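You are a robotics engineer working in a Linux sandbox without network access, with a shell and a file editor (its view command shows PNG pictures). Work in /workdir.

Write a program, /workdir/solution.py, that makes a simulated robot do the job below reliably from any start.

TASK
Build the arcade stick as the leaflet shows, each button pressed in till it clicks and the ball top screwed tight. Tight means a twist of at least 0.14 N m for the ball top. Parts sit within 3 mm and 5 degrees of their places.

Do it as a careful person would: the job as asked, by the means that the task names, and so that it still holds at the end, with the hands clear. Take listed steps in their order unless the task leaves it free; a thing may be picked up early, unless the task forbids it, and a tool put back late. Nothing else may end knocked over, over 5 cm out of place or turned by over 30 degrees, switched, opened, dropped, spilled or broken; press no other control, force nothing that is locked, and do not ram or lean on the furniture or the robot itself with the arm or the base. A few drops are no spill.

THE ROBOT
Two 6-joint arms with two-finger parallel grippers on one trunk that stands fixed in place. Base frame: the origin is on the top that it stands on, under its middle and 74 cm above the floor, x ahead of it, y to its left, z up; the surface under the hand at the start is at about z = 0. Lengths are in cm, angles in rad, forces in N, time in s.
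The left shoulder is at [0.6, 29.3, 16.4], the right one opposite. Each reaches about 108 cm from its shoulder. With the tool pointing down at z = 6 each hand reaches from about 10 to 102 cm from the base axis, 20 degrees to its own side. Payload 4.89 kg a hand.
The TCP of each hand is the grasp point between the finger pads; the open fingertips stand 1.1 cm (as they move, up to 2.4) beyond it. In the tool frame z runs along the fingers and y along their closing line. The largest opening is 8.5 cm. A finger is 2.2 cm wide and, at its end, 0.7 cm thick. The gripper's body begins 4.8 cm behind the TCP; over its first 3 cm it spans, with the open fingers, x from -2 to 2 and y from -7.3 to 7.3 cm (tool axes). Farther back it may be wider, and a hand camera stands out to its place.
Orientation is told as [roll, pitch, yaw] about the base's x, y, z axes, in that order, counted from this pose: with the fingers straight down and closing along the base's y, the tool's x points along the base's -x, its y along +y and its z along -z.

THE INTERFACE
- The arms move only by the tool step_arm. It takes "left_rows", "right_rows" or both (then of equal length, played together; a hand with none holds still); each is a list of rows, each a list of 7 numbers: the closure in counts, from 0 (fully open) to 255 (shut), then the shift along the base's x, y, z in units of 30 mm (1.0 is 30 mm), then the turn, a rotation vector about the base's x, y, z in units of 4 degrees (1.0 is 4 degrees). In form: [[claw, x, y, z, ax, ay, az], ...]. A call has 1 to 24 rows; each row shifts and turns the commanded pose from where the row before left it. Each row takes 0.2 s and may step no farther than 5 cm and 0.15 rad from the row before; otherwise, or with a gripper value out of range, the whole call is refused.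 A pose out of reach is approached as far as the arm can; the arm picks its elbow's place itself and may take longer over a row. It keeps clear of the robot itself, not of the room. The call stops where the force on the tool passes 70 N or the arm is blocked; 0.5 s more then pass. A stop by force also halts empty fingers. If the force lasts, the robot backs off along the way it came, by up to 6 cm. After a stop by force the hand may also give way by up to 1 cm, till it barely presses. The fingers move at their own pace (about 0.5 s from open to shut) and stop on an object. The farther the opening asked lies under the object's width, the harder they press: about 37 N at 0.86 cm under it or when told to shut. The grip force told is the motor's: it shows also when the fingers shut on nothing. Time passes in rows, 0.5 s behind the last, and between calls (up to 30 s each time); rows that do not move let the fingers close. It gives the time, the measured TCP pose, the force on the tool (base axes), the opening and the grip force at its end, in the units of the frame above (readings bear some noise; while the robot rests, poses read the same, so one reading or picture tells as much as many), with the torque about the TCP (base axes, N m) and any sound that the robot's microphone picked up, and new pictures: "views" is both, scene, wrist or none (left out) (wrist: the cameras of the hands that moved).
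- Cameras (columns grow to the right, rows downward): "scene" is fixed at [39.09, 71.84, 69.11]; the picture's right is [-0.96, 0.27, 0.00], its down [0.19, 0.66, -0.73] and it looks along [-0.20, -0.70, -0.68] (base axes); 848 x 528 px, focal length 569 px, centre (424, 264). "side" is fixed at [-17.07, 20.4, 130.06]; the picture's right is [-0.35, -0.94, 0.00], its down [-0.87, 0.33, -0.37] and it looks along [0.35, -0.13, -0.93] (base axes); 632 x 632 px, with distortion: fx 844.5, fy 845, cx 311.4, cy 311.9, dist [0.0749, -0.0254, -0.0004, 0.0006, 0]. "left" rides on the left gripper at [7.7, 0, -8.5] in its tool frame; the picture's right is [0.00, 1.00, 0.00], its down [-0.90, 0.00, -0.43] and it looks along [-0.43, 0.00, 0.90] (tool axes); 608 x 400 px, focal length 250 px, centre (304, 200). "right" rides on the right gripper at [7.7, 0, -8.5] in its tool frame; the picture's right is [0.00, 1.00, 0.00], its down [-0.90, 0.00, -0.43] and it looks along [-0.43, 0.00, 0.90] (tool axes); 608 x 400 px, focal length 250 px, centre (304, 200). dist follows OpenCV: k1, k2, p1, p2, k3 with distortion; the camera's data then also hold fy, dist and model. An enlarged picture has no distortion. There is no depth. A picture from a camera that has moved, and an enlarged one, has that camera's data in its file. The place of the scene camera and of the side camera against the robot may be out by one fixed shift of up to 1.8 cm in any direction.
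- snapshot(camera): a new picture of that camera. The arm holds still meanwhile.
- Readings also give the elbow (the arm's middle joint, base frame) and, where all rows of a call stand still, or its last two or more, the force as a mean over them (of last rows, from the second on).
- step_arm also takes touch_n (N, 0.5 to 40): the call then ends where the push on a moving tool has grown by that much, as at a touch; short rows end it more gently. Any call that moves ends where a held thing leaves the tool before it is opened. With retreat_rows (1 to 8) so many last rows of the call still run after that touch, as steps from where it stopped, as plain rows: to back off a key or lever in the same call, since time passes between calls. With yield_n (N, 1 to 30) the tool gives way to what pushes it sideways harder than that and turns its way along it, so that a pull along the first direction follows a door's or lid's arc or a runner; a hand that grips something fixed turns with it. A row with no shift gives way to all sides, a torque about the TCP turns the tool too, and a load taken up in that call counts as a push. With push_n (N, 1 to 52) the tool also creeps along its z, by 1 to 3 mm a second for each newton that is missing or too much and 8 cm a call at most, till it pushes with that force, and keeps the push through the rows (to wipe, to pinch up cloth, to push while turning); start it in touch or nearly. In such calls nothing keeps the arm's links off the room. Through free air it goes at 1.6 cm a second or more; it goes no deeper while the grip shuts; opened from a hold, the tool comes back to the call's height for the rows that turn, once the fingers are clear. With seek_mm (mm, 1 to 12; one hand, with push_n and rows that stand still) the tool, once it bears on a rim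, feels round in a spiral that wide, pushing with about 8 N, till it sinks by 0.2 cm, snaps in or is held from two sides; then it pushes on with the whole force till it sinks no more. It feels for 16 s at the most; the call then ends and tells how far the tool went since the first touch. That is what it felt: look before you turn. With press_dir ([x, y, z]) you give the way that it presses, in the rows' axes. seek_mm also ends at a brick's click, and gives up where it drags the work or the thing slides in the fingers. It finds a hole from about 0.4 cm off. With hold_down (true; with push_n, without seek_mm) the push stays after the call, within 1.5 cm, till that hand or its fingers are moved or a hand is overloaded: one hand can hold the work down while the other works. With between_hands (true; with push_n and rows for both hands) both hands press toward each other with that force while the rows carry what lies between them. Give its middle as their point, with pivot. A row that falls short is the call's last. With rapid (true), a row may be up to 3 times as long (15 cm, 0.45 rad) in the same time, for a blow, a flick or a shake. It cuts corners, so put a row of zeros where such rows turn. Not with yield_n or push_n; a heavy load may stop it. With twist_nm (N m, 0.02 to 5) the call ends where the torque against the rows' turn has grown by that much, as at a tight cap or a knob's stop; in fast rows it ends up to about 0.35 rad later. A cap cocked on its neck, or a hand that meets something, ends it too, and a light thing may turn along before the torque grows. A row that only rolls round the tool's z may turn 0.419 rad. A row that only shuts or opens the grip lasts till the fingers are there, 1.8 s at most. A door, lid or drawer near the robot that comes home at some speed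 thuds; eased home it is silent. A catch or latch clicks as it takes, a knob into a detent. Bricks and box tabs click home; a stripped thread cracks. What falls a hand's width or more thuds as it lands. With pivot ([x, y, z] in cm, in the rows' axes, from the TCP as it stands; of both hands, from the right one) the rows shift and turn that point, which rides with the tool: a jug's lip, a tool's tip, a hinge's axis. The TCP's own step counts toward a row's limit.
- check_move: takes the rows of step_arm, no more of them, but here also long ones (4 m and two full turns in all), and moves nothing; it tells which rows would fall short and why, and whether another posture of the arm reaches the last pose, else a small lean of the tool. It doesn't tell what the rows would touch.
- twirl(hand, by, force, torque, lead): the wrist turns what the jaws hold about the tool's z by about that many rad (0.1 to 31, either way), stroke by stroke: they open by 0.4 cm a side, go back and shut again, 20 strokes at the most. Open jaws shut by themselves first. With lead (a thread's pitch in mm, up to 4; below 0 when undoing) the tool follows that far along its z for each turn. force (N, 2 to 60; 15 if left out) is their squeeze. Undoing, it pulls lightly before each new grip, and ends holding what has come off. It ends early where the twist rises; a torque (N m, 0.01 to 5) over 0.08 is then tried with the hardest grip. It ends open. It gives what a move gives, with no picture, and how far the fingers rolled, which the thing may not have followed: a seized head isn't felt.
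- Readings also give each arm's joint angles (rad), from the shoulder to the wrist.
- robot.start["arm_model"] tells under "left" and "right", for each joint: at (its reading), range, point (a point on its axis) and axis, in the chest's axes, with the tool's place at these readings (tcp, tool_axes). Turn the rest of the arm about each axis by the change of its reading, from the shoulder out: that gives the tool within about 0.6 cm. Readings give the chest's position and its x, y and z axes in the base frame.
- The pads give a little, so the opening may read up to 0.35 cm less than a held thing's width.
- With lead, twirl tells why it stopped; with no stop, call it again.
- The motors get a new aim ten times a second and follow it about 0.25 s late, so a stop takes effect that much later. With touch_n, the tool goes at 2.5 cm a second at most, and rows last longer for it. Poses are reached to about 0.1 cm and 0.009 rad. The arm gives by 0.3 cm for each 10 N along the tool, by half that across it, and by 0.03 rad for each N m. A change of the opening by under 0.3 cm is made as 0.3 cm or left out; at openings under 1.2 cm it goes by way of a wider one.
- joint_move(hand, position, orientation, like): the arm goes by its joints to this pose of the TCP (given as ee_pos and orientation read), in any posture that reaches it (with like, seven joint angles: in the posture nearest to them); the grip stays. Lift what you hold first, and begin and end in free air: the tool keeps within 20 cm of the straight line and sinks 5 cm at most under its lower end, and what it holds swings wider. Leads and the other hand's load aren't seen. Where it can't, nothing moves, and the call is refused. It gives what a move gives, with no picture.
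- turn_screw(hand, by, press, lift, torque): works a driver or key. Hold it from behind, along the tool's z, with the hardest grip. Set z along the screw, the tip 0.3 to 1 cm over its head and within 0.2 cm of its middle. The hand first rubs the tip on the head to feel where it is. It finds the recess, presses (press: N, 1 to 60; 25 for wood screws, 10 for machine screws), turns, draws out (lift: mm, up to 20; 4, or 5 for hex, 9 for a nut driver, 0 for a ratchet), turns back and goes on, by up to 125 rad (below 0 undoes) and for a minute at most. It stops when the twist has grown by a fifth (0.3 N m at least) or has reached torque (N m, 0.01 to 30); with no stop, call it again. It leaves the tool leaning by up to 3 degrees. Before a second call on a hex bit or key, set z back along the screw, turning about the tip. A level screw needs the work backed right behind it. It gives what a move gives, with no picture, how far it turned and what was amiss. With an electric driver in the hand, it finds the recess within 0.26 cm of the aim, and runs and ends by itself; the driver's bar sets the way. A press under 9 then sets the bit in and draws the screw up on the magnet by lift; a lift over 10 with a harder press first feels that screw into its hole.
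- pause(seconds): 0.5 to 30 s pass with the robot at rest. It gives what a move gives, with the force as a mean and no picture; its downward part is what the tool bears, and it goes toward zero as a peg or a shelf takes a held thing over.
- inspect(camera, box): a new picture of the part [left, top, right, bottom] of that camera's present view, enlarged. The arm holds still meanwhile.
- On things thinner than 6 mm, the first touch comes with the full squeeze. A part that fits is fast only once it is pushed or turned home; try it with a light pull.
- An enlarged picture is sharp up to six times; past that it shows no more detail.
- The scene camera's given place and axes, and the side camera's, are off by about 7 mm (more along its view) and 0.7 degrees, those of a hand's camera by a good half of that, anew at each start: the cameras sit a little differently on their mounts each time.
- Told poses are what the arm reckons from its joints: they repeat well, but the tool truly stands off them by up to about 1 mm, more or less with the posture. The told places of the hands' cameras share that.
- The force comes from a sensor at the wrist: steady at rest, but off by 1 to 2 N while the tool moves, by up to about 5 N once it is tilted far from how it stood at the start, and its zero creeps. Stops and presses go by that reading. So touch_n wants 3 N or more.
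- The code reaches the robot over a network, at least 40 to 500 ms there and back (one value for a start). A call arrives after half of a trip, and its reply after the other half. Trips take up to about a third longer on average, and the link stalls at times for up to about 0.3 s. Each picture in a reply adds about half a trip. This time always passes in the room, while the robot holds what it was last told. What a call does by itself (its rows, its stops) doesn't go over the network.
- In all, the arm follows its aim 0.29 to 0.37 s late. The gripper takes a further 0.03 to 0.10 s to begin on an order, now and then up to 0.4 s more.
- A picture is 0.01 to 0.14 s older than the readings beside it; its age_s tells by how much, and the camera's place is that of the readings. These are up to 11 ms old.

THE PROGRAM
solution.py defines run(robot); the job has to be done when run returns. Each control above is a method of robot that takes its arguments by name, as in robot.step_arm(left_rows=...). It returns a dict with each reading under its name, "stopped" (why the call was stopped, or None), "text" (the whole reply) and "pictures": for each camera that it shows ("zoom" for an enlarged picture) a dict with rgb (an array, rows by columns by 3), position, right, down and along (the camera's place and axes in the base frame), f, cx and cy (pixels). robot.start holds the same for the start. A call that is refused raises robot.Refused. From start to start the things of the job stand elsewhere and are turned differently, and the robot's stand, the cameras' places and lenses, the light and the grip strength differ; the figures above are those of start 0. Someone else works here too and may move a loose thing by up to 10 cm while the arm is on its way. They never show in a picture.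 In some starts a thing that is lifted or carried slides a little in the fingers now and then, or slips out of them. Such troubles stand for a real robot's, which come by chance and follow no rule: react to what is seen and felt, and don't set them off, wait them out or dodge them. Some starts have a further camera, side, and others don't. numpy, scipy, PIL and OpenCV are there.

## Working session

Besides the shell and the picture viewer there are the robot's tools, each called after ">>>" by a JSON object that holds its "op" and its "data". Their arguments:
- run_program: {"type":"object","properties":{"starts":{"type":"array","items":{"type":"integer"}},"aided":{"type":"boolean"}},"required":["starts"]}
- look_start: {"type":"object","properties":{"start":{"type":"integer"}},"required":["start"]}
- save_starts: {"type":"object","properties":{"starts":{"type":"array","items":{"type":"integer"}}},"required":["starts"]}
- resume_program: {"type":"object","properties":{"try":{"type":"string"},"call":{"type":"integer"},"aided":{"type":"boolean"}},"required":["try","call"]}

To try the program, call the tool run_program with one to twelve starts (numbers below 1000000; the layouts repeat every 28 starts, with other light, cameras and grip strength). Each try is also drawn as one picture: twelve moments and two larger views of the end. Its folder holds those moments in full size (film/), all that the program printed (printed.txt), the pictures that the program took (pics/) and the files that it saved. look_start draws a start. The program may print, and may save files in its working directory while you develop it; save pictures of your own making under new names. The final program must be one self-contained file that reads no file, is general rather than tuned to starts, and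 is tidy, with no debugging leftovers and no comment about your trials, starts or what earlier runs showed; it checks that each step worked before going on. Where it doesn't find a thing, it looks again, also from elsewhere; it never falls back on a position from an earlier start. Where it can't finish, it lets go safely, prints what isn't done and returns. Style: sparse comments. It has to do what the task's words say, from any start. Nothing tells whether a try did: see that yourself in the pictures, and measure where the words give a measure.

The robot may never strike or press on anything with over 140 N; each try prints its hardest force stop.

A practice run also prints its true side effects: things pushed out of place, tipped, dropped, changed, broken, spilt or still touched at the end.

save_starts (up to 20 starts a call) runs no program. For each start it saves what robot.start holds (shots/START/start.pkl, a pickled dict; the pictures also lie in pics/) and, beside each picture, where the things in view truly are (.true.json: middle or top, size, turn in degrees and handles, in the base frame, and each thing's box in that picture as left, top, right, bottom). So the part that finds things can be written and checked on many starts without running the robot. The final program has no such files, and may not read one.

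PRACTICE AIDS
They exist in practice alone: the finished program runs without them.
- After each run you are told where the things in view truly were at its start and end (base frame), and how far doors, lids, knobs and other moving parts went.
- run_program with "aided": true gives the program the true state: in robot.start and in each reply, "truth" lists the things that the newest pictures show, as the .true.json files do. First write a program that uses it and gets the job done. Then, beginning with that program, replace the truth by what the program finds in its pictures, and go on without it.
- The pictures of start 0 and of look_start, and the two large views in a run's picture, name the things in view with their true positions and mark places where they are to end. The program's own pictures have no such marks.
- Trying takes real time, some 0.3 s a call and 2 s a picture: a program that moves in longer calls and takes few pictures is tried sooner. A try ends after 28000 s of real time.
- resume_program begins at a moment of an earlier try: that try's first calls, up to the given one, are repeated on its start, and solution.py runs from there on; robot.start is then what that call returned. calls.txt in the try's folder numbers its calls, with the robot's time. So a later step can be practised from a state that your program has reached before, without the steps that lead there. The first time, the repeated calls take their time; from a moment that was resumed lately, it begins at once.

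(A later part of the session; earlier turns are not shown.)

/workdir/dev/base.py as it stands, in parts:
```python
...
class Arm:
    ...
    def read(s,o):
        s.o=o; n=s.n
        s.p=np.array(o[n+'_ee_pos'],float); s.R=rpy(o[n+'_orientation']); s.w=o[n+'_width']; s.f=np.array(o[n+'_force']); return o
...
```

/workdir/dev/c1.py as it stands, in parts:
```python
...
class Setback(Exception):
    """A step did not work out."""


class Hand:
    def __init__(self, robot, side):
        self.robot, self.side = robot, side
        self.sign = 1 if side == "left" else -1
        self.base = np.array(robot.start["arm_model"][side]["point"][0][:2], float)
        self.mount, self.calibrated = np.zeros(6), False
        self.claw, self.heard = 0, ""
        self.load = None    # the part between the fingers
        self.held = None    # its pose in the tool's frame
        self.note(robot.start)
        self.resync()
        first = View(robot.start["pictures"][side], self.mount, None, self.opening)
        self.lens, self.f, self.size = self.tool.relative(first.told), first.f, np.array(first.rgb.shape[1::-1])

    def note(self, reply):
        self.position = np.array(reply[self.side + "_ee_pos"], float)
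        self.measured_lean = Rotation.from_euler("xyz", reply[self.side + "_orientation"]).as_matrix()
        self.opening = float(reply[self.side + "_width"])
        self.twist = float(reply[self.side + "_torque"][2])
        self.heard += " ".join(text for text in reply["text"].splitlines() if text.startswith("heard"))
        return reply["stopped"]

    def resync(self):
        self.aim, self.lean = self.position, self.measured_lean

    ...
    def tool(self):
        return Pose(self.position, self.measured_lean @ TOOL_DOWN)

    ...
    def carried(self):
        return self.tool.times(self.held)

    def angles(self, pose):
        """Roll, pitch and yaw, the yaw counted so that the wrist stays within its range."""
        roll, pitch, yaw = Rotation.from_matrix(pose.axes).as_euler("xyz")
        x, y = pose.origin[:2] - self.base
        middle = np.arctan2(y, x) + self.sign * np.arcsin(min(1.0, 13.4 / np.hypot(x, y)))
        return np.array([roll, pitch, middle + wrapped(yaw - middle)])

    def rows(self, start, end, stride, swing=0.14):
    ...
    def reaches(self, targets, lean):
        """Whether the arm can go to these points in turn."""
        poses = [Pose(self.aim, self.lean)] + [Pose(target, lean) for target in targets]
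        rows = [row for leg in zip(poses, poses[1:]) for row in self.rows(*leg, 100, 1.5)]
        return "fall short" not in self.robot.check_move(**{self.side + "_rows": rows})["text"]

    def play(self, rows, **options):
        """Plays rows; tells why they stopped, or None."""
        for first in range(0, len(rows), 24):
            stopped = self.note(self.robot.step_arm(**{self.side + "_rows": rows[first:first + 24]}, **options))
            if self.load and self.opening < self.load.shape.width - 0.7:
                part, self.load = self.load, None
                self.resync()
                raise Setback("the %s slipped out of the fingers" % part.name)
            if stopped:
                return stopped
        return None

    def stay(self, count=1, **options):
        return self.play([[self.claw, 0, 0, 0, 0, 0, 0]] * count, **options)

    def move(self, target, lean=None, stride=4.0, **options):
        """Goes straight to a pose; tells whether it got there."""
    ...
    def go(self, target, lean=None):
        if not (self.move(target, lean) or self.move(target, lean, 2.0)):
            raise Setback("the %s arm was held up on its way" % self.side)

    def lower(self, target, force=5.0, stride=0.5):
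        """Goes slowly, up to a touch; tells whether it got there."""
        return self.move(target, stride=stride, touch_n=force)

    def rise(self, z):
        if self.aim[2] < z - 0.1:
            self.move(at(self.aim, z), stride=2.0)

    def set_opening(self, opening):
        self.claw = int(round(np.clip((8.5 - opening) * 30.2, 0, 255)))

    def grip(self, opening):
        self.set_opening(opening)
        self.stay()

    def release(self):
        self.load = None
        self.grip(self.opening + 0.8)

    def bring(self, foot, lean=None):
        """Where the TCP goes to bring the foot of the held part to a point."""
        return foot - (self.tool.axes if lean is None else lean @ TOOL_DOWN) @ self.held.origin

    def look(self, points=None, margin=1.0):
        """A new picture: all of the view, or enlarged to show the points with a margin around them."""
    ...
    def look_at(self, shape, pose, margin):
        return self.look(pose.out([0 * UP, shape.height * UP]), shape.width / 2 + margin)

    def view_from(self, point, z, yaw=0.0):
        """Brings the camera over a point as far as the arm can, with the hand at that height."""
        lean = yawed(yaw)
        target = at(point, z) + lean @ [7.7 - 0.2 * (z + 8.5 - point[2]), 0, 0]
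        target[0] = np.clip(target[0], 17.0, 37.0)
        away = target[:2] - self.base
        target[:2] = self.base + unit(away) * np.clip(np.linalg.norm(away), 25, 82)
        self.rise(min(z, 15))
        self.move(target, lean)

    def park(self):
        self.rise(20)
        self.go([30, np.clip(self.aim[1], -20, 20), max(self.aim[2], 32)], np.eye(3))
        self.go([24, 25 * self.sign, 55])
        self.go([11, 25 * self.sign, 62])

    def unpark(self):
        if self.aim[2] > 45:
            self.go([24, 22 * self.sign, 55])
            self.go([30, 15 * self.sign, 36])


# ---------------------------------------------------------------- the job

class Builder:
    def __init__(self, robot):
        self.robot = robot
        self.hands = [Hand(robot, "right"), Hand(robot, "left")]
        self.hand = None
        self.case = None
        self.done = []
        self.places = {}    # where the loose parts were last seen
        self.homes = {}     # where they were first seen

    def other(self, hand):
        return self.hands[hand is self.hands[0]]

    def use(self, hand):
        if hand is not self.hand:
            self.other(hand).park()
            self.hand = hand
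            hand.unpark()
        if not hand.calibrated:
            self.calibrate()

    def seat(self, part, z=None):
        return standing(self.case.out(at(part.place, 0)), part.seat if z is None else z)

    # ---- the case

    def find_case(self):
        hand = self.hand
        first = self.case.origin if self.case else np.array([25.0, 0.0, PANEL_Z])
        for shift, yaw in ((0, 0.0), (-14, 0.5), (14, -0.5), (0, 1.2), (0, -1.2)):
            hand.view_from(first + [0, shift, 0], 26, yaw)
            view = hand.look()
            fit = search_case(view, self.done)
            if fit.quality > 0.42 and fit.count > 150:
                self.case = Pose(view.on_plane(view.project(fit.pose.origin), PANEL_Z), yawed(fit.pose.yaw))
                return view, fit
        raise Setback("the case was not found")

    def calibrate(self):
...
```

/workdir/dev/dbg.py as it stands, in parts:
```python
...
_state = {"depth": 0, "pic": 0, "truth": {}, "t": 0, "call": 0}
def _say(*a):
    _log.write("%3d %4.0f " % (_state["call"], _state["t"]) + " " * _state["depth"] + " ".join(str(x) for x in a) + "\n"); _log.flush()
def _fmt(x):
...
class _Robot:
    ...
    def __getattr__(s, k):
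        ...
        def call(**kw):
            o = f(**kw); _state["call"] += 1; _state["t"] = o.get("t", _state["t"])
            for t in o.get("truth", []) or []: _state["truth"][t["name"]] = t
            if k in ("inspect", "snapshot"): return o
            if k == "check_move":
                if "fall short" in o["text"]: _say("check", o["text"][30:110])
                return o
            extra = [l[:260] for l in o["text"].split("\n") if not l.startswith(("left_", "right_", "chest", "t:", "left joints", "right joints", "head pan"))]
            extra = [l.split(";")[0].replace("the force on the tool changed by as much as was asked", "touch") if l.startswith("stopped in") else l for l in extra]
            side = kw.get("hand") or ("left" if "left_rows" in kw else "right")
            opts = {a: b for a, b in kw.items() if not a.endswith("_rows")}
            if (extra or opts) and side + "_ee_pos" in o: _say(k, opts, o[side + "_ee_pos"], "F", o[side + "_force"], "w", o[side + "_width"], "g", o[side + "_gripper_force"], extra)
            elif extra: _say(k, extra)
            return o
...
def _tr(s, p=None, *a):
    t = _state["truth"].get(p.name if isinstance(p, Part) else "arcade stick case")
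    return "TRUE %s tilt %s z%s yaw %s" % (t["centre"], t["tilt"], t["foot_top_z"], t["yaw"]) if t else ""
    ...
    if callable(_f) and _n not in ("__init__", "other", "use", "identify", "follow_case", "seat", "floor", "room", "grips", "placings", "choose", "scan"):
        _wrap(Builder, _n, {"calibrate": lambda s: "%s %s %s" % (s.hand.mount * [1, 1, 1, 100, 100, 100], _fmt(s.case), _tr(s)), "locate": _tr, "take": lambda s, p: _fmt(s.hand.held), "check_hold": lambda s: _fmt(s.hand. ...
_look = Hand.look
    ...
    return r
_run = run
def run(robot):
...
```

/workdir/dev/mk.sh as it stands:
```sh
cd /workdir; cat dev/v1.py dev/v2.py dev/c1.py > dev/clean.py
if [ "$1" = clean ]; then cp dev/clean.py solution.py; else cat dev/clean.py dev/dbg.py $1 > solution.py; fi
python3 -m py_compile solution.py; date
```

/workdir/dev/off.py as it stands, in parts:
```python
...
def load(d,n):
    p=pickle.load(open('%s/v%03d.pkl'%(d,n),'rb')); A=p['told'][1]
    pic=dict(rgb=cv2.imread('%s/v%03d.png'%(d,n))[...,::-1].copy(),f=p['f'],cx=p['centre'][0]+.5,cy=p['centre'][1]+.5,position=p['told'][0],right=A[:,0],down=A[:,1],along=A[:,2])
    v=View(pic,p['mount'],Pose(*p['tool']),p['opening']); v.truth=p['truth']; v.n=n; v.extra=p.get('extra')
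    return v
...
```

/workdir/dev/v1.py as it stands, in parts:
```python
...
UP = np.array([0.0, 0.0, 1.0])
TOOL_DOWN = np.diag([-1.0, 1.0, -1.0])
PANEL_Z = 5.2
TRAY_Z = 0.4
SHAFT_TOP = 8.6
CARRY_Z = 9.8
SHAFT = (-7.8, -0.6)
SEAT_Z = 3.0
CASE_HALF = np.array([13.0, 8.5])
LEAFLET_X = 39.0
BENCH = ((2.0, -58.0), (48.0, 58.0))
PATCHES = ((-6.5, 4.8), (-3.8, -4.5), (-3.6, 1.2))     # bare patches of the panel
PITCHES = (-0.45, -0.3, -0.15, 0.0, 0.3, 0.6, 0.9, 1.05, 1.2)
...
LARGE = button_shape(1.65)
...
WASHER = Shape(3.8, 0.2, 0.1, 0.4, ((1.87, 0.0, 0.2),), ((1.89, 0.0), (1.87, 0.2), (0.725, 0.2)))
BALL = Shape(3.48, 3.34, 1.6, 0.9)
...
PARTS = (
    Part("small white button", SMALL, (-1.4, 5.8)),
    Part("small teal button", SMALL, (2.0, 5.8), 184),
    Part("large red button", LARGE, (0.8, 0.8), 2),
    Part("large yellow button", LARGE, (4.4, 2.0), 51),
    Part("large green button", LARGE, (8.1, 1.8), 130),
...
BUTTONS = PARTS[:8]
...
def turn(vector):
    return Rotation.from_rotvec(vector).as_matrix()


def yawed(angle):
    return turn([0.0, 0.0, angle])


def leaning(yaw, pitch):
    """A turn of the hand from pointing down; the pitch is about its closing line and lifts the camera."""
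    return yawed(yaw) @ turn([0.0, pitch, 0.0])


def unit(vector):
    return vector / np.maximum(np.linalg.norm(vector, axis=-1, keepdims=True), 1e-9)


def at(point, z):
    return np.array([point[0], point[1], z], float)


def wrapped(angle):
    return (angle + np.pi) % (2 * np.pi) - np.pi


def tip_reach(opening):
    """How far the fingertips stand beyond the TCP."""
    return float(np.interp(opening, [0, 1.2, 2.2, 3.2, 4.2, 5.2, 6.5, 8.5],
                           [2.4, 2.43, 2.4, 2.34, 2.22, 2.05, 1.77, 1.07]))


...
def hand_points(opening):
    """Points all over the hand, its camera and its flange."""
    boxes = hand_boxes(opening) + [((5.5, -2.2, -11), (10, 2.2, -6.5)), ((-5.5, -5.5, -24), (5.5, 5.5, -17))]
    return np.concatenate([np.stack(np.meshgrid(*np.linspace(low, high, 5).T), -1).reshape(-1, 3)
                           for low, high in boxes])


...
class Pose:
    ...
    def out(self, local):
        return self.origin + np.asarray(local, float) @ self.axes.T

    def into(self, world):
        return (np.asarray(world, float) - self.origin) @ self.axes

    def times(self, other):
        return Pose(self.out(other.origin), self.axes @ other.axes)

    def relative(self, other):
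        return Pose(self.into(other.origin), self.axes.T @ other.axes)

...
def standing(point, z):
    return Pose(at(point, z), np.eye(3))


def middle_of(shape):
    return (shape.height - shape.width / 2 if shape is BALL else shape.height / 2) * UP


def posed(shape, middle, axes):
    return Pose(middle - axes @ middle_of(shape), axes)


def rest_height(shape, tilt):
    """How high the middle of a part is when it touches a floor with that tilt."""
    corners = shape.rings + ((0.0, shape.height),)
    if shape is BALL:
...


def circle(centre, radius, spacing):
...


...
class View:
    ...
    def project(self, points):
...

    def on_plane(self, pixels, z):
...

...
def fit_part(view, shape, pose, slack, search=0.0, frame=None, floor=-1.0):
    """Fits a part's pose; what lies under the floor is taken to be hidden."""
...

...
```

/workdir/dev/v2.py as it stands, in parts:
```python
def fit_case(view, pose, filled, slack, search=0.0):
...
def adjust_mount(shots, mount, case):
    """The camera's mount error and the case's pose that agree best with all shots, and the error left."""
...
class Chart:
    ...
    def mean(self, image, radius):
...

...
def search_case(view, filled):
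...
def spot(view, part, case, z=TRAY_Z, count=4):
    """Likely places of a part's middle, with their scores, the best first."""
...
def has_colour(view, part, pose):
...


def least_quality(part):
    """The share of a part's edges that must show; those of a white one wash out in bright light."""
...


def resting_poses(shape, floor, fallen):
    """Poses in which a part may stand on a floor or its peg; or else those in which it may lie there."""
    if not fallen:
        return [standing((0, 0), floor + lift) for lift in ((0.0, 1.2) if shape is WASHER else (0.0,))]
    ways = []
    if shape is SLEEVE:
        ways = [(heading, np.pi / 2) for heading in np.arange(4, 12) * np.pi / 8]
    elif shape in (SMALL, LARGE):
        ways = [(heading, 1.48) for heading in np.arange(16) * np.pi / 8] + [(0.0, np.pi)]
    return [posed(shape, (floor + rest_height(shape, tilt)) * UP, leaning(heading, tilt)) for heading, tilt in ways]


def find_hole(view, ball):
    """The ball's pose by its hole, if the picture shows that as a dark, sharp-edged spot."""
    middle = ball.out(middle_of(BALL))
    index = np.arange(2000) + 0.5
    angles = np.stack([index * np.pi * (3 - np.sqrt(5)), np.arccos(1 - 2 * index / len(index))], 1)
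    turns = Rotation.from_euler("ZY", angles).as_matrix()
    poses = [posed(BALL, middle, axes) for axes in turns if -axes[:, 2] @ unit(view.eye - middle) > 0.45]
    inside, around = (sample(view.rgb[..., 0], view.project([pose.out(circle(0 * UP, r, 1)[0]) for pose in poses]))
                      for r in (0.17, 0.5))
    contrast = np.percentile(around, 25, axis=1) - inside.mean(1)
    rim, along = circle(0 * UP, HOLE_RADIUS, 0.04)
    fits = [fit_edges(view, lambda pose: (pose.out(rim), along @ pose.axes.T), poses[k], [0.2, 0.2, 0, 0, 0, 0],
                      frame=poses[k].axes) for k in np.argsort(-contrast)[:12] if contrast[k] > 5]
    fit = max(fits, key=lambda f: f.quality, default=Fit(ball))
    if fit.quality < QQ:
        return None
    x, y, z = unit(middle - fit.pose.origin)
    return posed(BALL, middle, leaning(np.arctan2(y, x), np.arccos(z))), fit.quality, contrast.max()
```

```bash
cd /workdir && python3 - <<'E'
s=open('dev/v2.py').read()
s=s.replace("circle(0 * UP, HOLE_RADIUS, 0.04)","circle(0 * UP, 0.33, 0.04)").replace("if fit.quality < QQ:","if fit.quality < 0.6:").replace(", fit.quality, contrast.max()\n","\n")
open('dev/v2.py','w').write(s)
s=open('dev/c1.py').read()
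head=s[:s.index('# ---------------------------------------------------------------- the job')]
head=head.replace('''    """A step did not work out."""

''','''    """A step did not work out."""


class Slip(Setback):
    """The held part fell out of the fingers."""

''')
head=head.replace('raise Setback("the %s slipped out','raise Slip("the %s slipped out')
head=head.replace('''    def angles(self, pose):
        """Roll, pitch and yaw, the yaw counted so that the wrist stays within its range."""
        roll, pitch, yaw = Rotation.from_matrix(pose.axes).as_euler("xyz")
        x, y = pose.origin[:2] - self.base
        middle = np.arctan2(y, x) + self.sign * np.arcsin(min(1.0, 13.4 / np.hypot(x, y)))
        return np.array([roll, pitch, middle + wrapped(yaw - middle)])
''','''    def bearing(self, point):
        """The way in which the arm stretches to have its wrist over a point."""
        x, y = point[:2] - self.base
        return np.arctan2(y, x) + self.sign * np.arcsin(min(1.0, 13.4 / np.hypot(x, y)))

    def wrist(self, tcp, lean):
        """The middles of the wrist's joints with the tool at that pose."""
        outer = tcp + 24.2 * lean[:, 2]
        across = yawed(self.bearing(outer))[:, 1]
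        inner = outer - 10 * unit(np.cross(across, lean[:, 2]))
        return np.array([outer, inner, inner + 12.7 * self.sign * across])

    def angles(self, pose):
        """Roll, pitch and yaw, the yaw counted so that the wrist stays within its range."""
        roll, pitch, yaw = Rotation.from_matrix(pose.axes).as_euler("xyz")
        middle = self.bearing(pose.origin)
        return np.array([roll, pitch, middle + wrapped(yaw - middle)])
''')
head=head.replace('''    def view_from(self, point, z, yaw=0.0):
        """Brings the camera over a point as far as the arm can, with the hand at that height."""
        lean = yawed(yaw)
        target = at(point, z) + lean @ [7.7 - 0.2 * (z + 8.5 - point[2]), 0, 0]
        target[0] = np.clip(target[0], 17.0, 37.0)''','''    def view_from(self, point, z, yaw=0.0, slant=0.2):
        """Brings the camera over a point as far as the arm can, with the hand at that height."""
        lean = yawed(yaw)
        target = at(point, z) + lean @ [7.7 - slant * (z + 8.5 - point[2]), 0, 0]
        target[0] = np.clip(target[0], 17.0, 37.0)''')
head=head.replace('''    def set_opening(self, opening):''','''    def mean_twist(self):
        readings = []
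        for _ in range(4):
            self.stay()
            readings.append(self.twist)
        return np.mean(readings)

    def set_opening(self, opening):''')
head=head.replace("if self.load and self.opening < self.load.shape.width - 0.7:","if self.load and self.opening < self.span - 0.7:")
head=head.replace('''        self.held = None    # its pose in the tool's frame
''','''        self.held = None    # its pose in the tool's frame
        self.span = 0.0     # its width between the fingers
''')
job='''# ---------------------------------------------------------------- the job

class Builder:
    def __init__(self, robot):
        self.robot = robot
        self.hands = [Hand(robot, "right"), Hand(robot, "left")]
        self.hand = None
        self.case = None
        self.done = []
        self.places = {}        # where the loose parts were last seen
        self.balked = []        # the leans of the hand in which it met something beside the present part
        self.tumbled = False    # whether the present part may have rolled over

    def other(self, hand):
        return self.hands[hand is self.hands[0]]

    def use(self, hand):
        if hand is not self.hand:
            self.other(hand).park()
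            self.hand = hand
            hand.unpark()
        if not hand.calibrated:
            self.calibrate()

    def seat(self, part, z=None):
        return standing(self.case.out(at(part.place, 0)), part.seat if z is None else z)

    # ---- the case

    def find_case(self):
        hand = self.hand
        first = self.case.origin if self.case else np.array([25.0, 0.0, PANEL_Z])
        for shift, yaw in ((0, 0.0), (-14, 0.5), (14, -0.5), (0, 1.2), (0, -1.2)):
            hand.view_from(first + [0, shift, 0], 26, yaw)
            view = hand.look()
            fit = search_case(view, self.done)
            if fit.quality > 0.42 and fit.count > 150:
                self.case = Pose(view.on_plane(view.project(fit.pose.origin), PANEL_Z), yawed(fit.pose.yaw))
                return view, fit
        raise Setback("the case was not found")

    def calibrate(self):
        """Works out how the camera really sits on the hand, from the panel seen from several sides."""
        hand = self.hand
        hand.set_opening(8.5)
        for _ in range(3):
            hand.mount = np.zeros(6)
            shots = [self.find_case()]
            for shift, z, yaw in ((5, 19, 0.0), (0, 14, -1.4), (-4, 13, 0.0), (0, 14, 1.4)):
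                hand.mount, self.case, error = adjust_mount(shots, hand.mount, self.case)
                hand.view_from(self.case.out([1.0, 0.5, 0]) + [0, shift, 0], z, yaw)
                view = hand.look(self.case.out([[9, 3, 0], [9, -3, 0], [0, 6.5, 0], [0, -4, 0], [-8, 0, 0]]))
                fit = fit_case(view, self.case, self.done, [1, 1, 1, 0.02, 0.02, 0.03], 1.3)
                if fit.quality < 0.45:
                    break
                shots.append((view, fit))
            else:
                hand.mount, self.case, error = adjust_mount(shots[1:], hand.mount, self.case)
                if error < 0.04:
                    hand.calibrated = True
                    return
        raise Setback("the %s camera could not be calibrated" % hand.side)

    def follow_case(self, view):
        """Updates the case's pose from a close picture; tells whether it was found near its last place."""
        for search in (0.0, 1.0):
            fit = fit_case(view, self.case, self.done, [0.5, 0.5, 0.02, 0, 0, 0.01 + 0.04 * search], search)
            if fit.quality > 0.55 and fit.count > 60:
                self.case = Pose(at(fit.pose.origin, PANEL_Z), fit.pose.axes)
                return True
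        return False

    def floor(self, point):
        return PANEL_Z if (np.abs(self.case.into(point)[:2]) < CASE_HALF).all() else TRAY_Z

    def room(self, points, part):
        """How far the points keep from the case, the other parts and the leaflet."""
        gaps = [np.maximum((np.abs(self.case.into(points)[:, :2]) - CASE_HALF).max(1), points[:, 2] - PANEL_Z),
                LEAFLET_X + 0.7 * points[:, 2] - points[:, 0]]
        posts = [(self.case.out(at(SHAFT, 0)), 0.65, SHAFT_TOP)]
        for other, pose in [*self.places.items(), *((done, self.seat(done)) for done in self.done)]:
            if other is not part:
                middle, shape = pose.out(middle_of(other.shape)), other.shape
                posts.append((middle, shape.width / 2 + np.sin(pose.tilt), middle[2] + shape.height / 2))
        for middle, radius, top in posts:
            gaps.append(np.maximum(np.linalg.norm(points[:, :2] - middle[:2], axis=1) - radius, points[:, 2] - top))
        return float(np.min(gaps))

    def choose(self, part, options, opening, wanted):
        """Of the options (cost, TCP, lean, ...), a cheap one with the wanted room that the arm reaches."""
        points = hand_points(opening)
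        rated = []
        for cost, tcp, lean, *rest in options:
            wrist = self.hand.wrist(tcp, lean)
            room = min(wanted, self.room(Pose(tcp, lean @ TOOL_DOWN).out(points), part),
                       self.room(wrist, part) - 8, wrist[:, 2].min() - 15)
            rated.append((cost - room - 3 * min(room, 0), tcp, lean, *rest))
        for cost, tcp, lean, *rest in sorted(rated, key=lambda option: option[0])[:100]:
            if cost < 3.5 and self.hand.reaches([at(tcp, 15), tcp], lean):
                return (tcp, lean, *rest)
        return None

    # ---- finding a part

    def identify(self, view, part, middle, floor, fallen):
        """The pose of the part, if that is what the picture shows there."""
        shape = part.shape
        poses = resting_poses(shape, floor, False) + (resting_poses(shape, floor, True) if fallen else [])
        if part in BUTTONS and floor == PANEL_Z:
            poses.append(standing((0, 0), LOOSE_Z))
        fits = []
        for pose in poses:
            centre = pose.out(middle_of(shape))
            pose = Pose(pose.origin + view.on_plane(view.project(middle), centre[2]) - centre, pose.axes)
            fits.append(fit_part(view, shape, pose, play(pose, 1.0), 1.2, floor=floor - 0.6))
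        fit = max(fits, key=lambda f: f.quality)
        if fit.quality < least_quality(part) or not has_colour(view, part, fit.pose):
            return None
        if part.hue == 2:
            rival = BALL if shape is LARGE else LARGE
            guess = standing(fit.pose.out(middle_of(shape)), floor)
            if fit_part(view, rival, guess, play(guess, 1.0), 1.2).quality > fit.quality - 0.1 * (shape is BALL):
                return None
        return fit.pose

    def scan(self, parts, floors=(TRAY_Z,), fallen=False):
        """Looks for the parts from where the hand is, and notes those that a closer picture bears out."""
        view, zooms, found = self.hand.look(), [], []
        spread = 4.0 * (len(parts) > 1)
        for part in parts:
            spots = [(score, middle, floor) for floor in floors for score, middle in spot(view, part, self.case, floor)]
            for _, middle, floor in sorted(spots, key=lambda entry: -entry[0])[:2 if spread else 5]:
                if not any(np.linalg.norm(middle - centre) <= spread for centre, _ in zooms):
                    zooms.append((middle, self.hand.look(middle, 3.0 + spread)))
                zoom = min(zooms, key=lambda entry: np.linalg.norm(middle - entry[0]))[1]
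                pose = self.identify(zoom, part, middle, floor, fallen)
                if pose:
                    self.places[part] = pose
                    found.append(part)
                    break
        return found

    def survey(self):
        for shift in (-22, 24):
            self.hand.view_from(np.array([26.0, self.case.origin[1] + shift, 2.0]), 22)
            self.scan([part for part in PARTS if part not in self.places])

    def locate(self, part):
        hand = self.hand
        last = self.places.pop(part, None)
        if last:
            hand.view_from(last.origin, 16)
            if self.scan([part], {TRAY_Z, self.floor(last.origin)}, True):
                if np.linalg.norm(self.places[part].origin - last.origin) > 1:
                    self.scan([other for other in PARTS if other not in self.done and other is not part])
                return self.places[part]
        hand.set_opening(8.5)
        self.find_case()
        middle = self.case.origin[1]
        points = [np.array([x, middle + y, 2.0]) for x, y in
                  ((26, 0), (26, 22), (26, -22), (14, 12), (14, -12), (26, 42), (26, -42))]
        points.sort(key=lambda point: np.linalg.norm(point - last.origin) if last else 0)
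        for point, z, yaw in [(p, 20, 0.0) for p in points] + [(p, 24, yaw) for p in points[:3] for yaw in (1.4, -1.4)]:
            hand.view_from(point, z, yaw)
            if self.scan([part], (TRAY_Z, PANEL_Z), True):
                return self.places[part]
        raise Setback("the %s was not found" % part.name)

    def orient_ball(self, pose):
        """Looks for the ball's hole from all round; where it shows nowhere, it may well point down."""
        hand = self.hand
        hand.set_opening(8.5)
        for yaw in np.array([0.0, 1.5, 2.9, -1.5]) * -hand.sign:
            hand.view_from(pose.out(middle_of(BALL)), 13, yaw, 1.0)
            view = hand.look_at(BALL, pose, 0.9)
            fit = fit_part(view, BALL, pose, play(pose, 0.5), 0.8)
            turned = fit.quality > 0.35 and find_hole(view, fit.pose)
            if turned:
                return turned
        return pose

    def find_at_seat(self, part):
        """The part's pose, if a picture from where the hand is shows it upright in or over its place."""
        view = self.hand.look_at(part.shape, self.seat(part), 1.5)
        fits = [fit_part(view, part.shape, self.seat(part, z), [0.3, 0.3, 0.15, 0, 0, 0], 0.4, floor=PANEL_Z)
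                for z in (part.seat, part.seat + 0.8)]
        fit = max(fits, key=lambda f: f.quality)
        off = np.linalg.norm((fit.pose.origin - self.seat(part).origin)[:2])
        if fit.quality > least_quality(part) and off < 0.35 and has_colour(view, part, fit.pose):
            return fit.pose
        return None

    # ---- taking a part

    def grips(self, part, pose):
        """Ways to take the part, as (cost, TCP, lean, width); the best ones let the hand turn it upright."""
        shape, tilt = part.shape, pose.tilt
        lying = shape is not BALL and 0.7 < tilt < 2.5
        if tilt < UPRIGHT:
            ways = [(0.15 * abs(yaw) + 2 * pitch, leaning(yaw, pitch))
                    for yaw in np.arange(-1.6, 2.7, 0.2) * -self.hand.sign for pitch in (0.0, 0.2, 0.35)]
        else:
            ways = []
            for yaw in pose.heading + np.arange(0, 2 * np.pi, np.pi / (2 if lying else 8)):
                for pitch in (pitch for pitch in PITCHES if pitch < 0.7):
                    axes = leaning(yaw, pitch).T @ pose.axes
                    left = min(Pose(pose.origin, leaning(0, end) @ axes).tilt + 0.2 * abs(end) for end in PITCHES)
                    ways.append((0.8 * left + 0.3 * abs(pitch), leaning(yaw, pitch)))
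        middle = pose.out(middle_of(shape))
        floor = PANEL_Z if self.floor(middle) == PANEL_Z else min(TRAY_Z, middle[2] - rest_height(shape, tilt))
        options = []
        for cost, lean in ways:
            endwise = lying and abs(lean[:, 1] @ pose.axes[:, 2]) > 0.7
            pinch = middle if endwise or shape is BALL else pose.out(shape.pinch * UP)
            width = shape.height if endwise else shape.width
            tips = pinch - shape.bite * lean[:, 2]
            tips[2] = max(tips[2], floor + 1.1 * np.hypot(*lean[:2, 2]) + (0.1 if shape is not WASHER else -0.1))
            cost += sum(abs(lean[:, 1] @ balked[:, 1]) ** 4 for balked in self.balked)
            options.append((cost, tips + tip_reach(width) * lean[:, 2], lean, width))
        return options

    def grasp(self, part, pose):
        """Shuts the fingers on the part where it lies."""
        shape = part.shape
        for hand in (self.hand, self.other(self.hand)):
            if 20 < np.linalg.norm(pose.origin[:2] - hand.base) < 92:
                self.use(hand)
                choice = self.choose(part, self.grips(part, pose), shape.width + 0.9, 0.6)
                if choice:
                    break
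        else:
            raise Setback("the %s is out of reach" % part.name)
        tcp, lean, width = choice
        hand.set_opening(width + 0.9)
        hand.rise(15)
        hand.go(at(tcp, 15), lean)
        hand.go(at(tcp, max(tcp[2] + 3.5, 8.8)))
        view = hand.look_at(shape, pose, 0.9)
        fit = fit_part(view, shape, pose, play(pose, 0.5), 0.8, floor=self.floor(pose.origin) - 0.6)
        if fit.quality < least_quality(part):
            raise Setback("the %s is not where it was" % part.name)
        pose = self.places[part] = fit.pose
        _, tcp, lean, _ = min(self.grips(part, pose), key=lambda option: np.abs(option[2] - lean).sum())
        hand.go(at(tcp, hand.aim[2] - 0.6), lean)
        if not hand.lower(tcp) and hand.position[2] > tcp[2] + 0.3:
            self.balked.append(lean)
            raise Setback("the fingers met something beside the %s" % part.name)
        hand.grip(width - 1.1)
        if abs(hand.opening - width) > 0.5:
            hand.release()
            self.balked.append(lean)
            raise Setback("the grip missed the %s" % part.name)
        hand.load, hand.held, hand.span = part, hand.tool.relative(pose), hand.opening
        hand.held.origin[1] -= hand.held.out(middle_of(shape))[1]
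        self.balked.clear()

    def set_down(self):
        """Puts the held part on a bare patch of the panel, as upright as the hand can turn it."""
        hand, part = self.hand, self.hand.load
        hand.rise(17)
        options = []
        for yaw in np.arange(-2.1, 4.1, 0.35) * -hand.sign:
            for pitch in PITCHES:
                lean = leaning(yaw, pitch)
                pose = Pose(np.zeros(3), lean @ TOOL_DOWN).times(hand.held)
                for patch in PATCHES:
                    middle = self.case.out(at(patch, rest_height(part.shape, pose.tilt)))
                    options.append((pose.tilt + 0.05 * abs(yaw), middle - pose.out(middle_of(part.shape)), lean))
        choice = self.choose(part, options, hand.span + 0.8, 0.3)
        if choice is None:
            raise Setback("there is no place to set down the %s" % part.name)
        tcp, lean = choice
        hand.go(at(tcp, 17), lean)
        hand.go(tcp + 2.0 * UP)
        hand.lower(tcp - 0.6 * UP, 3.0, 0.1)
        self.places[part] = hand.carried
        hand.release()
        hand.rise(17)

    # ---- fitting a part

    def check_hold(self):
        """Measures how the part sits between the fingers."""
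        hand, part = self.hand, self.hand.load
        view = hand.look_at(part.shape, hand.carried, 0.7)
        slack = [0.4, 0.1, 0.4, 0.02, 0.1, 0.0]
        fits = [fit_part(view, part.shape, hand.carried, slack, search, hand.tool.axes) for search in (0.0, 0.9)]
        fit = max(fits, key=lambda f: f.quality)
        if fit.quality > least_quality(part):
            hand.held = hand.tool.relative(fit.pose)

    def placings(self, part):
        """Ways to hold the part upright in or on its place, as (cost, TCP, lean)."""
        hand, axis = self.hand, self.hand.held.axes[:, 2]
        pitch = np.arctan2(axis[0], -axis[2])
        pitch *= abs(pitch) > 0.045
        if part in BUTTONS:
            depths = {4.4: 0.0, 4.6: 0.3, 4.8: 0.6}
        else:
            depths = {5.6: 0.0, 6.4: 0.3, 7.2: 0.6, 7.9: 0.9} if part.shape is not BALL else {7.6: 0.0}
        options = []
        for yaw in np.arange(-2.1, 4.1, 0.35) * -hand.sign:
            lean = leaning(yaw, pitch)
            options += [(cost + 0.1 * abs(yaw), hand.bring(self.seat(part, z).origin, lean), lean)
                        for z, cost in depths.items()]
        return options

    def line_up(self, part):
        """Brings the held part just over its place; gives the height that its foot is to go down to."""
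        hand = self.hand
        mouth = PANEL_Z if part in BUTTONS else SHAFT_TOP
        for _ in range(4):
            choice = self.choose(part, self.placings(part), part.shape.width + 0.8, 0.05)
            if choice is None:
                raise Setback("the place of the %s is out of reach" % part.name)
            tcp, lean = choice
            depth = Pose(tcp, lean @ TOOL_DOWN).out(hand.held.origin)[2]
            aside = self.seat(part, CARRY_Z).origin + at(1.5 * unit(lean[:2, 0]), 0)
            hand.rise(max(hand.bring(aside)[2], hand.bring(aside, lean)[2]))
            hand.go(hand.bring(aside, lean), lean)
            if part in BUTTONS and not hand.lower(hand.bring(at(aside, 7.7))):
                hand.rise(hand.aim[2] + 2)
            self.check_hold()
            if not self.follow_case(hand.look(self.seat(part, PANEL_Z).origin, 4.2)):
                self.find_case()
            elif hand.carried.tilt < 0.06:
                hand.go(hand.bring(self.seat(part, max(mouth + 0.6, 6.6)).origin))
                hand.go(hand.bring(self.seat(part, mouth + 0.35).origin))
                return depth
        raise Setback("the %s could not be lined up" % part.name)

    def slide_on(self, part):
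        """Lowers the held part into or onto its place."""
        hand = self.hand
        for attempt in range(3):
            depth = self.line_up(part)
            enough = 8.5 if part.shape is BALL else max(depth + 0.15, 4.7 if part in BUTTONS else 7.0)
            hand.lower(hand.bring(self.seat(part, depth).origin), 5.0 if part.shape is BALL else 8.0, 0.15)
            if hand.carried.origin[2] > enough and attempt > 0:
                hand.stay(2, push_n=8, seek_mm=3, press_dir=[0, 0, -1])
                hand.resync()
            if hand.carried.origin[2] <= enough:
                return
        if part.shape is BALL and self.tumbled:
            # Its hole is somewhere on the underside: it is set down turned, to bring the hole into view.
            hand.held = posed(BALL, hand.held.out(middle_of(BALL)), leaning(0, np.pi / 2))
        raise Setback("the %s would not go into place" % part.name)

    def press(self, part):
        hand = self.hand
        home = self.seat(part).out((part.shape.height + tip_reach(0)) * UP)
        if Pose(hand.aim, hand.lean).tilt > 0.05 or np.linalg.norm((hand.aim - home)[:2]) > 1:
            hand.rise(15)
            choice = self.choose(part, [(abs(yaw), home, yawed(yaw)) for yaw in np.arange(-2, 2.1, 0.5)], 0, 0)
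            hand.go(at(home, 15), choice[1] if choice else np.eye(3))
        hand.rise(home[2] + 2.2)
        hand.grip(0)
        hand.go(home + 2.0 * UP)
        for force in (20, 30, 40):
            hand.lower(home - 1.5 * UP, force, 0.2)
            if "snap" in hand.heard:
                return

    def screw(self):
        """Turns the ball down its thread, then measures the twist that it bears."""
        hand = self.hand
        hand.load = None
        for _ in range(4):
            stopped = hand.note(self.robot.twirl(hand=hand.side, by=31, force=15, torque=0.3, lead=1.0))
            hand.resync()
            if stopped:
                break
        slack = hand.mean_twist()
        hand.grip(0)
        tight = False
        for _ in range(8):
            hand.move(hand.aim, yawed(-0.07) @ hand.lean)
            tight = hand.mean_twist() - slack > 0.22
            if tight:
                break
        hand.release()
        if not tight:
            raise Setback("the ball top did not come tight")

    def fetch(self, part):
        """Takes the part, upright; one that has fallen over is first stood up on the panel."""
        for _ in range(5):
            pose = self.locate(part)
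            if part.shape is BALL and self.tumbled:
                pose = self.orient_ball(pose)
            self.grasp(part, pose)
            self.hand.rise(self.hand.aim[2] + CARRY_Z - pose.origin[2])
            if pose.tilt < UPRIGHT:
                return
            self.set_down()
        raise Setback("the %s could not be stood up" % part.name)

    def fit(self, part, again):
        pose = None
        if self.hand.load:
            self.set_down()
        elif again:
            self.hand.set_opening(8.5)
            self.find_case()
            self.hand.view_from(self.seat(part, PANEL_Z).origin, 15)
            pose = self.find_at_seat(part)
        if pose is None:
            self.fetch(part)
            self.slide_on(part)
        elif part.shape is BALL:
            self.grasp(part, pose)
        hand = self.hand
        if part.shape is BALL:
            self.screw()
        elif hand.load:
            hand.release()
        if part in BUTTONS:
            self.press(part)
        hand.rise(15)
        pose = self.find_at_seat(part)
        if pose is None or abs(pose.origin[2] - part.seat) > 0.28:
            self.places[part] = self.seat(part, PANEL_Z)
            raise Setback("the %s does not sit in its place" % part.name)

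    def complete(self, part):
        self.tumbled = False
        for attempt in range(8):
            for hand in self.hands:
                hand.heard = ""
            try:
                self.fit(part, attempt > 0)
            except Setback as setback:
                print(setback)
                if isinstance(setback, Slip):
                    self.places[part] = standing(self.hand.position, self.floor(self.hand.position))
                    self.tumbled = True
            else:
                self.done.append(part)
                self.places.pop(part, None)
                return
        raise Setback("gave up on the %s" % part.name)

    def build(self):
        self.use(self.hands[0])
        self.survey()
        for part in PARTS:
            self.complete(part)

    def clear(self):
        """Lets go of what is still held and takes the hand away."""
        hand = self.hand
        if hand and hand.load:
            try:
                self.set_down()
            except Setback:
                if hand.load:
                    hand.lower(at(hand.aim, 2.0))
                    hand.release()
        if hand:
            hand.rise(25)


def run(robot):
    builder = Builder(robot)
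    for step in (builder.build, builder.clear):
        try:
            step()
        except (Setback, robot.Refused) as trouble:
            print(trouble)
    missing = [part.name for part in PARTS if part not in builder.done]
    print("not done: " + ", ".join(missing) if missing else "all parts are fitted and the ball top is tight")
'''
open('dev/c1.py','w').write(head+job)
s=open('dev/v1.py').read()
s=s.replace("SEAT_Z = 3.0\n","SEAT_Z = 3.0\nLOOSE_Z = 3.9       # the foot of a button that rests in its hole, not yet pressed\nUPRIGHT = 0.15\n")
open('dev/v1.py','w').write(s)
s=open('dev/v2.py').read()
s=s.replace('''def resting_poses(''','''def play(pose, shift):
    """The slack for fitting a part that rests somewhere; a lying one may also turn."""
    tip = 0.15 * shift * (pose.tilt > 0)
    return [shift, shift, 0.3, tip, tip, tip]


def resting_poses(''')
open('dev/v2.py','w').write(s)
s=open('dev/dbg.py').read()
s=s.replace('"take": lambda','"grasp": lambda').replace('lambda s, p: _fmt(s.hand.held)','lambda s, p, q: _fmt(s.hand.held)').replace('"fit": _tr}','"fit": _tr, "set_down": lambda s: _fmt(list(s.places.values())[-1]), "orient_ball": lambda s, p: _tr(s, PARTS[-1]), "find_at_seat": _tr}')
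s=s.replace('''_run = run''','''_choose = Builder.choose
def _choose2(s, part, options, opening, wanted):
    r = _choose(s, part, options, opening, wanted)
    if r: _say("choose", r[0], "rpy", Rotation.from_matrix(r[1]).as_euler("xyz"), "room %.2f" % s.room(Pose(r[0], r[1] @ TOOL_DOWN).out(hand_points(opening)), part), "wrist z %.0f" % s.hand.wrist(r[0], r[1])[:, 2].min())
    return r
Builder.choose = _choose2
_mt = Hand.mean_twist
def _mt2(s):
    r = _mt(s); _say("twist %.3f" % r); return r
Hand.mean_twist = _mt2
_run = run''')
s=s.replace('''if "fall short" in o["text"]: _say("check", o["text"][30:110])''','''if "fall short" in o["text"] and _state.get("lastcheck") != _state["call"] - 1: _say("check", o["text"][30:130])
                _state["lastcheck"] = _state["call"]''')
open('dev/dbg.py','w').write(s)
E
cat > dev/drop.py <<'E'

# ---- practice only: let parts go in the air, to rehearse the recovery
_PLAN = %PLAN%
_rng = np.random.default_rng(%SEED%)
_slide = Builder.slide_on
def _slide2(s, part):
    left = _PLAN.get(part.name)
    if left:
        where, pitch = left.pop(0)
        h = s.hand
        if where == "panel":
            h.go(h.bring(s.case.out([-3.5, 3.5, 4.6])))
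        elif where == "hole":
            s.line_up(part)
        elif where == "mat":
            h.go(h.bring(np.array([17.0, s.case.origin[1] + 20 * np.sign(h.aim[1] - s.case.origin[1]), 9.8])))
        elif isinstance(where, int):
            h.go(h.bring(s.seat(PARTS[where], 9.8).origin)); h.go(h.bring(s.seat(PARTS[where], 6.6).origin))
        if pitch:
            h.go(h.aim + [0, 0, 1.5], h.lean @ leaning(0, pitch))
        h.load = None; h.grip(h.opening + 2); h.stay(5)
        raise Slip("let go of the %s" % part.name)
    return _slide(s, part)
Builder.slide_on = _slide2
def _build(s):
    s.use(s.hands[0]); s.survey()
    for part in PARTS:
        if part.name in _PLAN:
            try: s.complete(part)
            except Setback as e: print(e); s.clear()
Builder.build = _build
E
cat > dev/mkdrop.sh <<'E'
cd /workdir; python3 - "$1" <<'P'
import sys
open('/tmp/drop.py','w').write(open('dev/drop.py').read().replace('%PLAN%',sys.argv[1]).replace('%SEED%','1'))
P
sh dev/mk.sh /tmp/drop.py
E
sh dev/mkdrop.sh '{"small white button":[("here",0.5)],"large red button":[("here",0.0)],"large green button":[("hole",0)],"large blue button":[("panel",0.6)],"shaft sleeve":[("here",0.3)],"dust washer":[("mat",0)],"ball top":[("mat",0)]}'
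```

```text
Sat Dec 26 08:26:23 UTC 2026
```

>>> {"op": "run_program", "data": {"starts": [32,45], "aided": true}}

```text
start 32: the program ran to its end; ended at 1780 s after 1711 calls; force stops 0; side effects: none; picture: runs/018_start32/film.png
truly, at the start (base frame, cm): arcade stick case middle [26.8, 8.1, 4.3], turned -86.0 degrees; shaft sleeve middle [26.5, 39.4, 1.6], turned -100.0 degrees; dust washer middle [25.6, 34.1, 1.7], turned -100.0 degrees; large red button middle [31.2, -18.8, 1.9], turned -86.0 degrees; large yellow button middle [31.7, -24.4, 1.9], turned -86.0 degrees; large green button middle [25.0, -13.7, 1.9], turned -86.0 degrees; large blue button middle [25.9, -24.8, 1.9], turned -86.0 degrees; large orange button middle [23.6, -18.9, 1.9], turned 37.0 degrees; large purple button middle [30.8, -13.2, 1.9], turned -86.0 degrees; small white button middle [31.0, 30.3, 1.9], turned -100.0 degrees; small teal button middle [32.0, 36.2, 1.9], turned -100.0 degrees; ball top middle [24.7, 29.0, 2.3], turned -100.0 degrees; button tray middle [28.7, -19.0, 1.5], turned -86.0 degrees; arcade stick leaflet middle [52.8, 1.4, 13.3], turned -78.0 degrees; lever tray middle [28.5, 33.8, 1.5], turned -100.0 degrees; orange t-shirt middle [29.8, -43.0, 3.0], its own corners (two of the hem, then the upper outer ends) [[22.1, -41.0, 0.2], [28.8, -45.9, 0.5], [28.6, -51.6, 0.1], [24.3, -34.1, 0.1]], the middle of its top edge [39.6, -45.5, 0.9], 18% lying open
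truly, at the end (base frame, cm): arcade stick case middle [26.8, 8.1, 4.3], turned -86.0 degrees; shaft sleeve middle [18.5, 40.5, 0.6], turned -102.0 degrees; dust washer middle [26.1, 33.5, 1.7], turned -80.0 degrees; large red button middle [27.6, 7.4, 4.6], turned -45.0 degrees; large yellow button middle [31.7, -24.4, 1.9], turned -86.0 degrees; large green button middle [29.2, 0.2, 4.6], turned -106.0 degrees; large blue button middle [23.7, 7.5, 4.6], turned -55.0 degrees; large orange button middle [23.6, -18.9, 1.9], turned 37.0 degrees; large purple button middle [30.8, -13.2, 1.9], turned -86.0 degrees; small white button middle [36.0, 15.6, 1.3], turned 2.0 degrees; small teal button middle [31.9, 36.2, 1.9], turned -100.0 degrees; ball top middle [22.2, 11.8, 6.9], turned -22.0 degrees; lever tray middle [28.5, 33.8, 1.5], turned -100.0 degrees; arcade stick leaflet middle [53.9, 0.2, 13.3], turned -79.0 degrees; button tray middle [28.7, -19.0, 1.5], turned -86.0 degrees
let go of the small white button
the small white button is not where it was
the fingers met something beside the small white button
the small white button is not where it was
the fingers met something beside the small white button
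the small white button is not where it was
the small white button is out of reach
the small white button is out of reach
gave up on the small white button
let go of the large red button
let go of the large green button
let go of the large blue button
let go of the shaft sleeve
the fingers met something beside the shaft sleeve
the shaft sleeve is out of reach
the shaft sleeve is out of reach
the shaft sleeve is out of reach
the shaft sleeve is out of reach
the shaft sleeve is out of reach
the shaft sleeve is out of reach
gave up on the shaft sleeve
the dust washer was not found
the dust washer was not found
the dust washer was not found
the dust washer was not found
the dust washer was not found
the dust washer was not found
the dust washer was not found
the dust washer was not found
gave up on the dust washer
let go of the ball top
the ball top would not go into place
the right arm was held up on its way
the ball top would not go into place
the right arm was held up on its way
the ball top would not go into place
the ball top would not go into place
the right arm was held up on its way
gave up on the ball top
not done: small white button, small teal button, large yellow button, large orange button, large purple button, shaft sleeve, dust washer, ball top

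start 45: the program ran to its end; ended at 1451 s after 2006 calls; force stops 0; side effects: stick ball is still touched; picture: runs/018_start45/film.png
truly, at the start (base frame, cm): arcade stick case middle [23.0, 7.1, 4.3], turned 53.0 degrees; shaft sleeve middle [25.0, 38.2, 1.6], turned -90.0 degrees; dust washer middle [25.0, 32.8, 1.7], turned -90.0 degrees; large red button middle [30.6, -19.0, 1.9], turned -90.0 degrees; large yellow button middle [30.6, -24.6, 1.9], turned -90.0 degrees; large green button middle [24.8, -13.4, 1.9], turned -90.0 degrees; large blue button middle [24.8, -24.6, 1.9], turned -90.0 degrees; large orange button middle [24.8, -19.0, 1.9], turned -90.0 degrees; large purple button middle [30.6, -13.4, 1.9], turned -90.0 degrees; small white button middle [31.0, 30.0, 1.9], turned -90.0 degrees; small teal button middle [32.7, 40.2, 1.9], turned 47.0 degrees; ball top middle [25.0, 27.6, 2.3], turned -90.0 degrees; arcade stick leaflet middle [53.9, 7.2, 13.3], turned -88.0 degrees; button tray middle [28.0, -19.0, 1.5], turned -90.0 degrees; lever tray middle [28.0, 33.0, 1.5], turned -90.0 degrees; orange t-shirt middle [29.8, -43.0, 3.0], its own corners (two of the hem, then the upper outer ends) [[22.1, -41.0, 0.2], [28.8, -45.9, 0.5], [28.6, -51.6, 0.1], [24.3, -34.1, 0.1]], the middle of its top edge [39.6, -45.5, 0.9], 18% lying open
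truly, at the end (base frame, cm): arcade stick case middle [23.0, 7.1, 4.3], turned 53.0 degrees; shaft sleeve middle [17.4, 38.8, 0.6], turned -94.0 degrees; dust washer middle [23.1, 31.5, 1.2], turned -77.0 degrees; large red button middle [26.2, -15.4, 1.9], turned 178.0 degrees; large yellow button middle [30.6, -24.6, 1.9], turned -90.0 degrees; large green button middle [26.5, 14.6, 4.6], turned -55.0 degrees; large blue button middle [25.7, 5.5, 4.6], turned -91.0 degrees; large orange button middle [24.7, -19.1, 1.9], turned -89.0 degrees; large purple button middle [30.9, -13.2, 1.9], turned -91.0 degrees; small white button middle [22.8, 28.9, 1.7], turned -133.0 degrees; small teal button middle [32.7, 40.2, 1.9], turned 47.0 degrees; ball top middle [6.6, 32.8, 1.7], turned -104.0 degrees; lever tray middle [28.0, 33.0, 1.5], turned -90.0 degrees; yellow cloth middle [29.0, 58.6, 1.6], its own corners [[26.5, 65.5, 0.1], [21.4, 57.2, 0.1], [34.4, 46.7, 0.1], [38.4, 64.5, 0.1]], 34% lying open
let go of the small white button
the small white button is out of reach
the small white button is out of reach
the small white button is out of reach
the small white button is out of reach
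the small white button is not where it was
the small white button is not where it was
the small white button is not where it was
gave up on the small white button
let go of the large red button
the large red button is not where it was
the large red button is not where it was
the fingers met something beside the large red button
the large red button is out of reach
the large red button is out of reach
the fingers met something beside the large red button
the large red button is out of reach
gave up on the large red button
let go of the large green button
let go of the large blue button
let go of the shaft sleeve
the shaft sleeve is out of reach
the shaft sleeve is not where it was
the shaft sleeve is out of reach
the shaft sleeve is out of reach
the fingers met something beside the shaft sleeve
the right arm was held up on its way
the right arm was held up on its way
gave up on the shaft sleeve
the dust washer was not found
the dust washer was not found
the dust washer was not found
the dust washer was not found
the dust washer was not found
the dust washer was not found
the dust washer was not found
the dust washer was not found
gave up on the dust washer
let go of the ball top
the ball top is out of reach
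the ball top is out of reach
the ball top is out of reach
the ball top is out of reach
the ball top is out of reach
the ball top is out of reach
the ball top is out of reach
gave up on the ball top
not done: small white button, small teal button, large red button, large yellow button, large orange button, large purple button, shaft sleeve, dust washer, ball top
```

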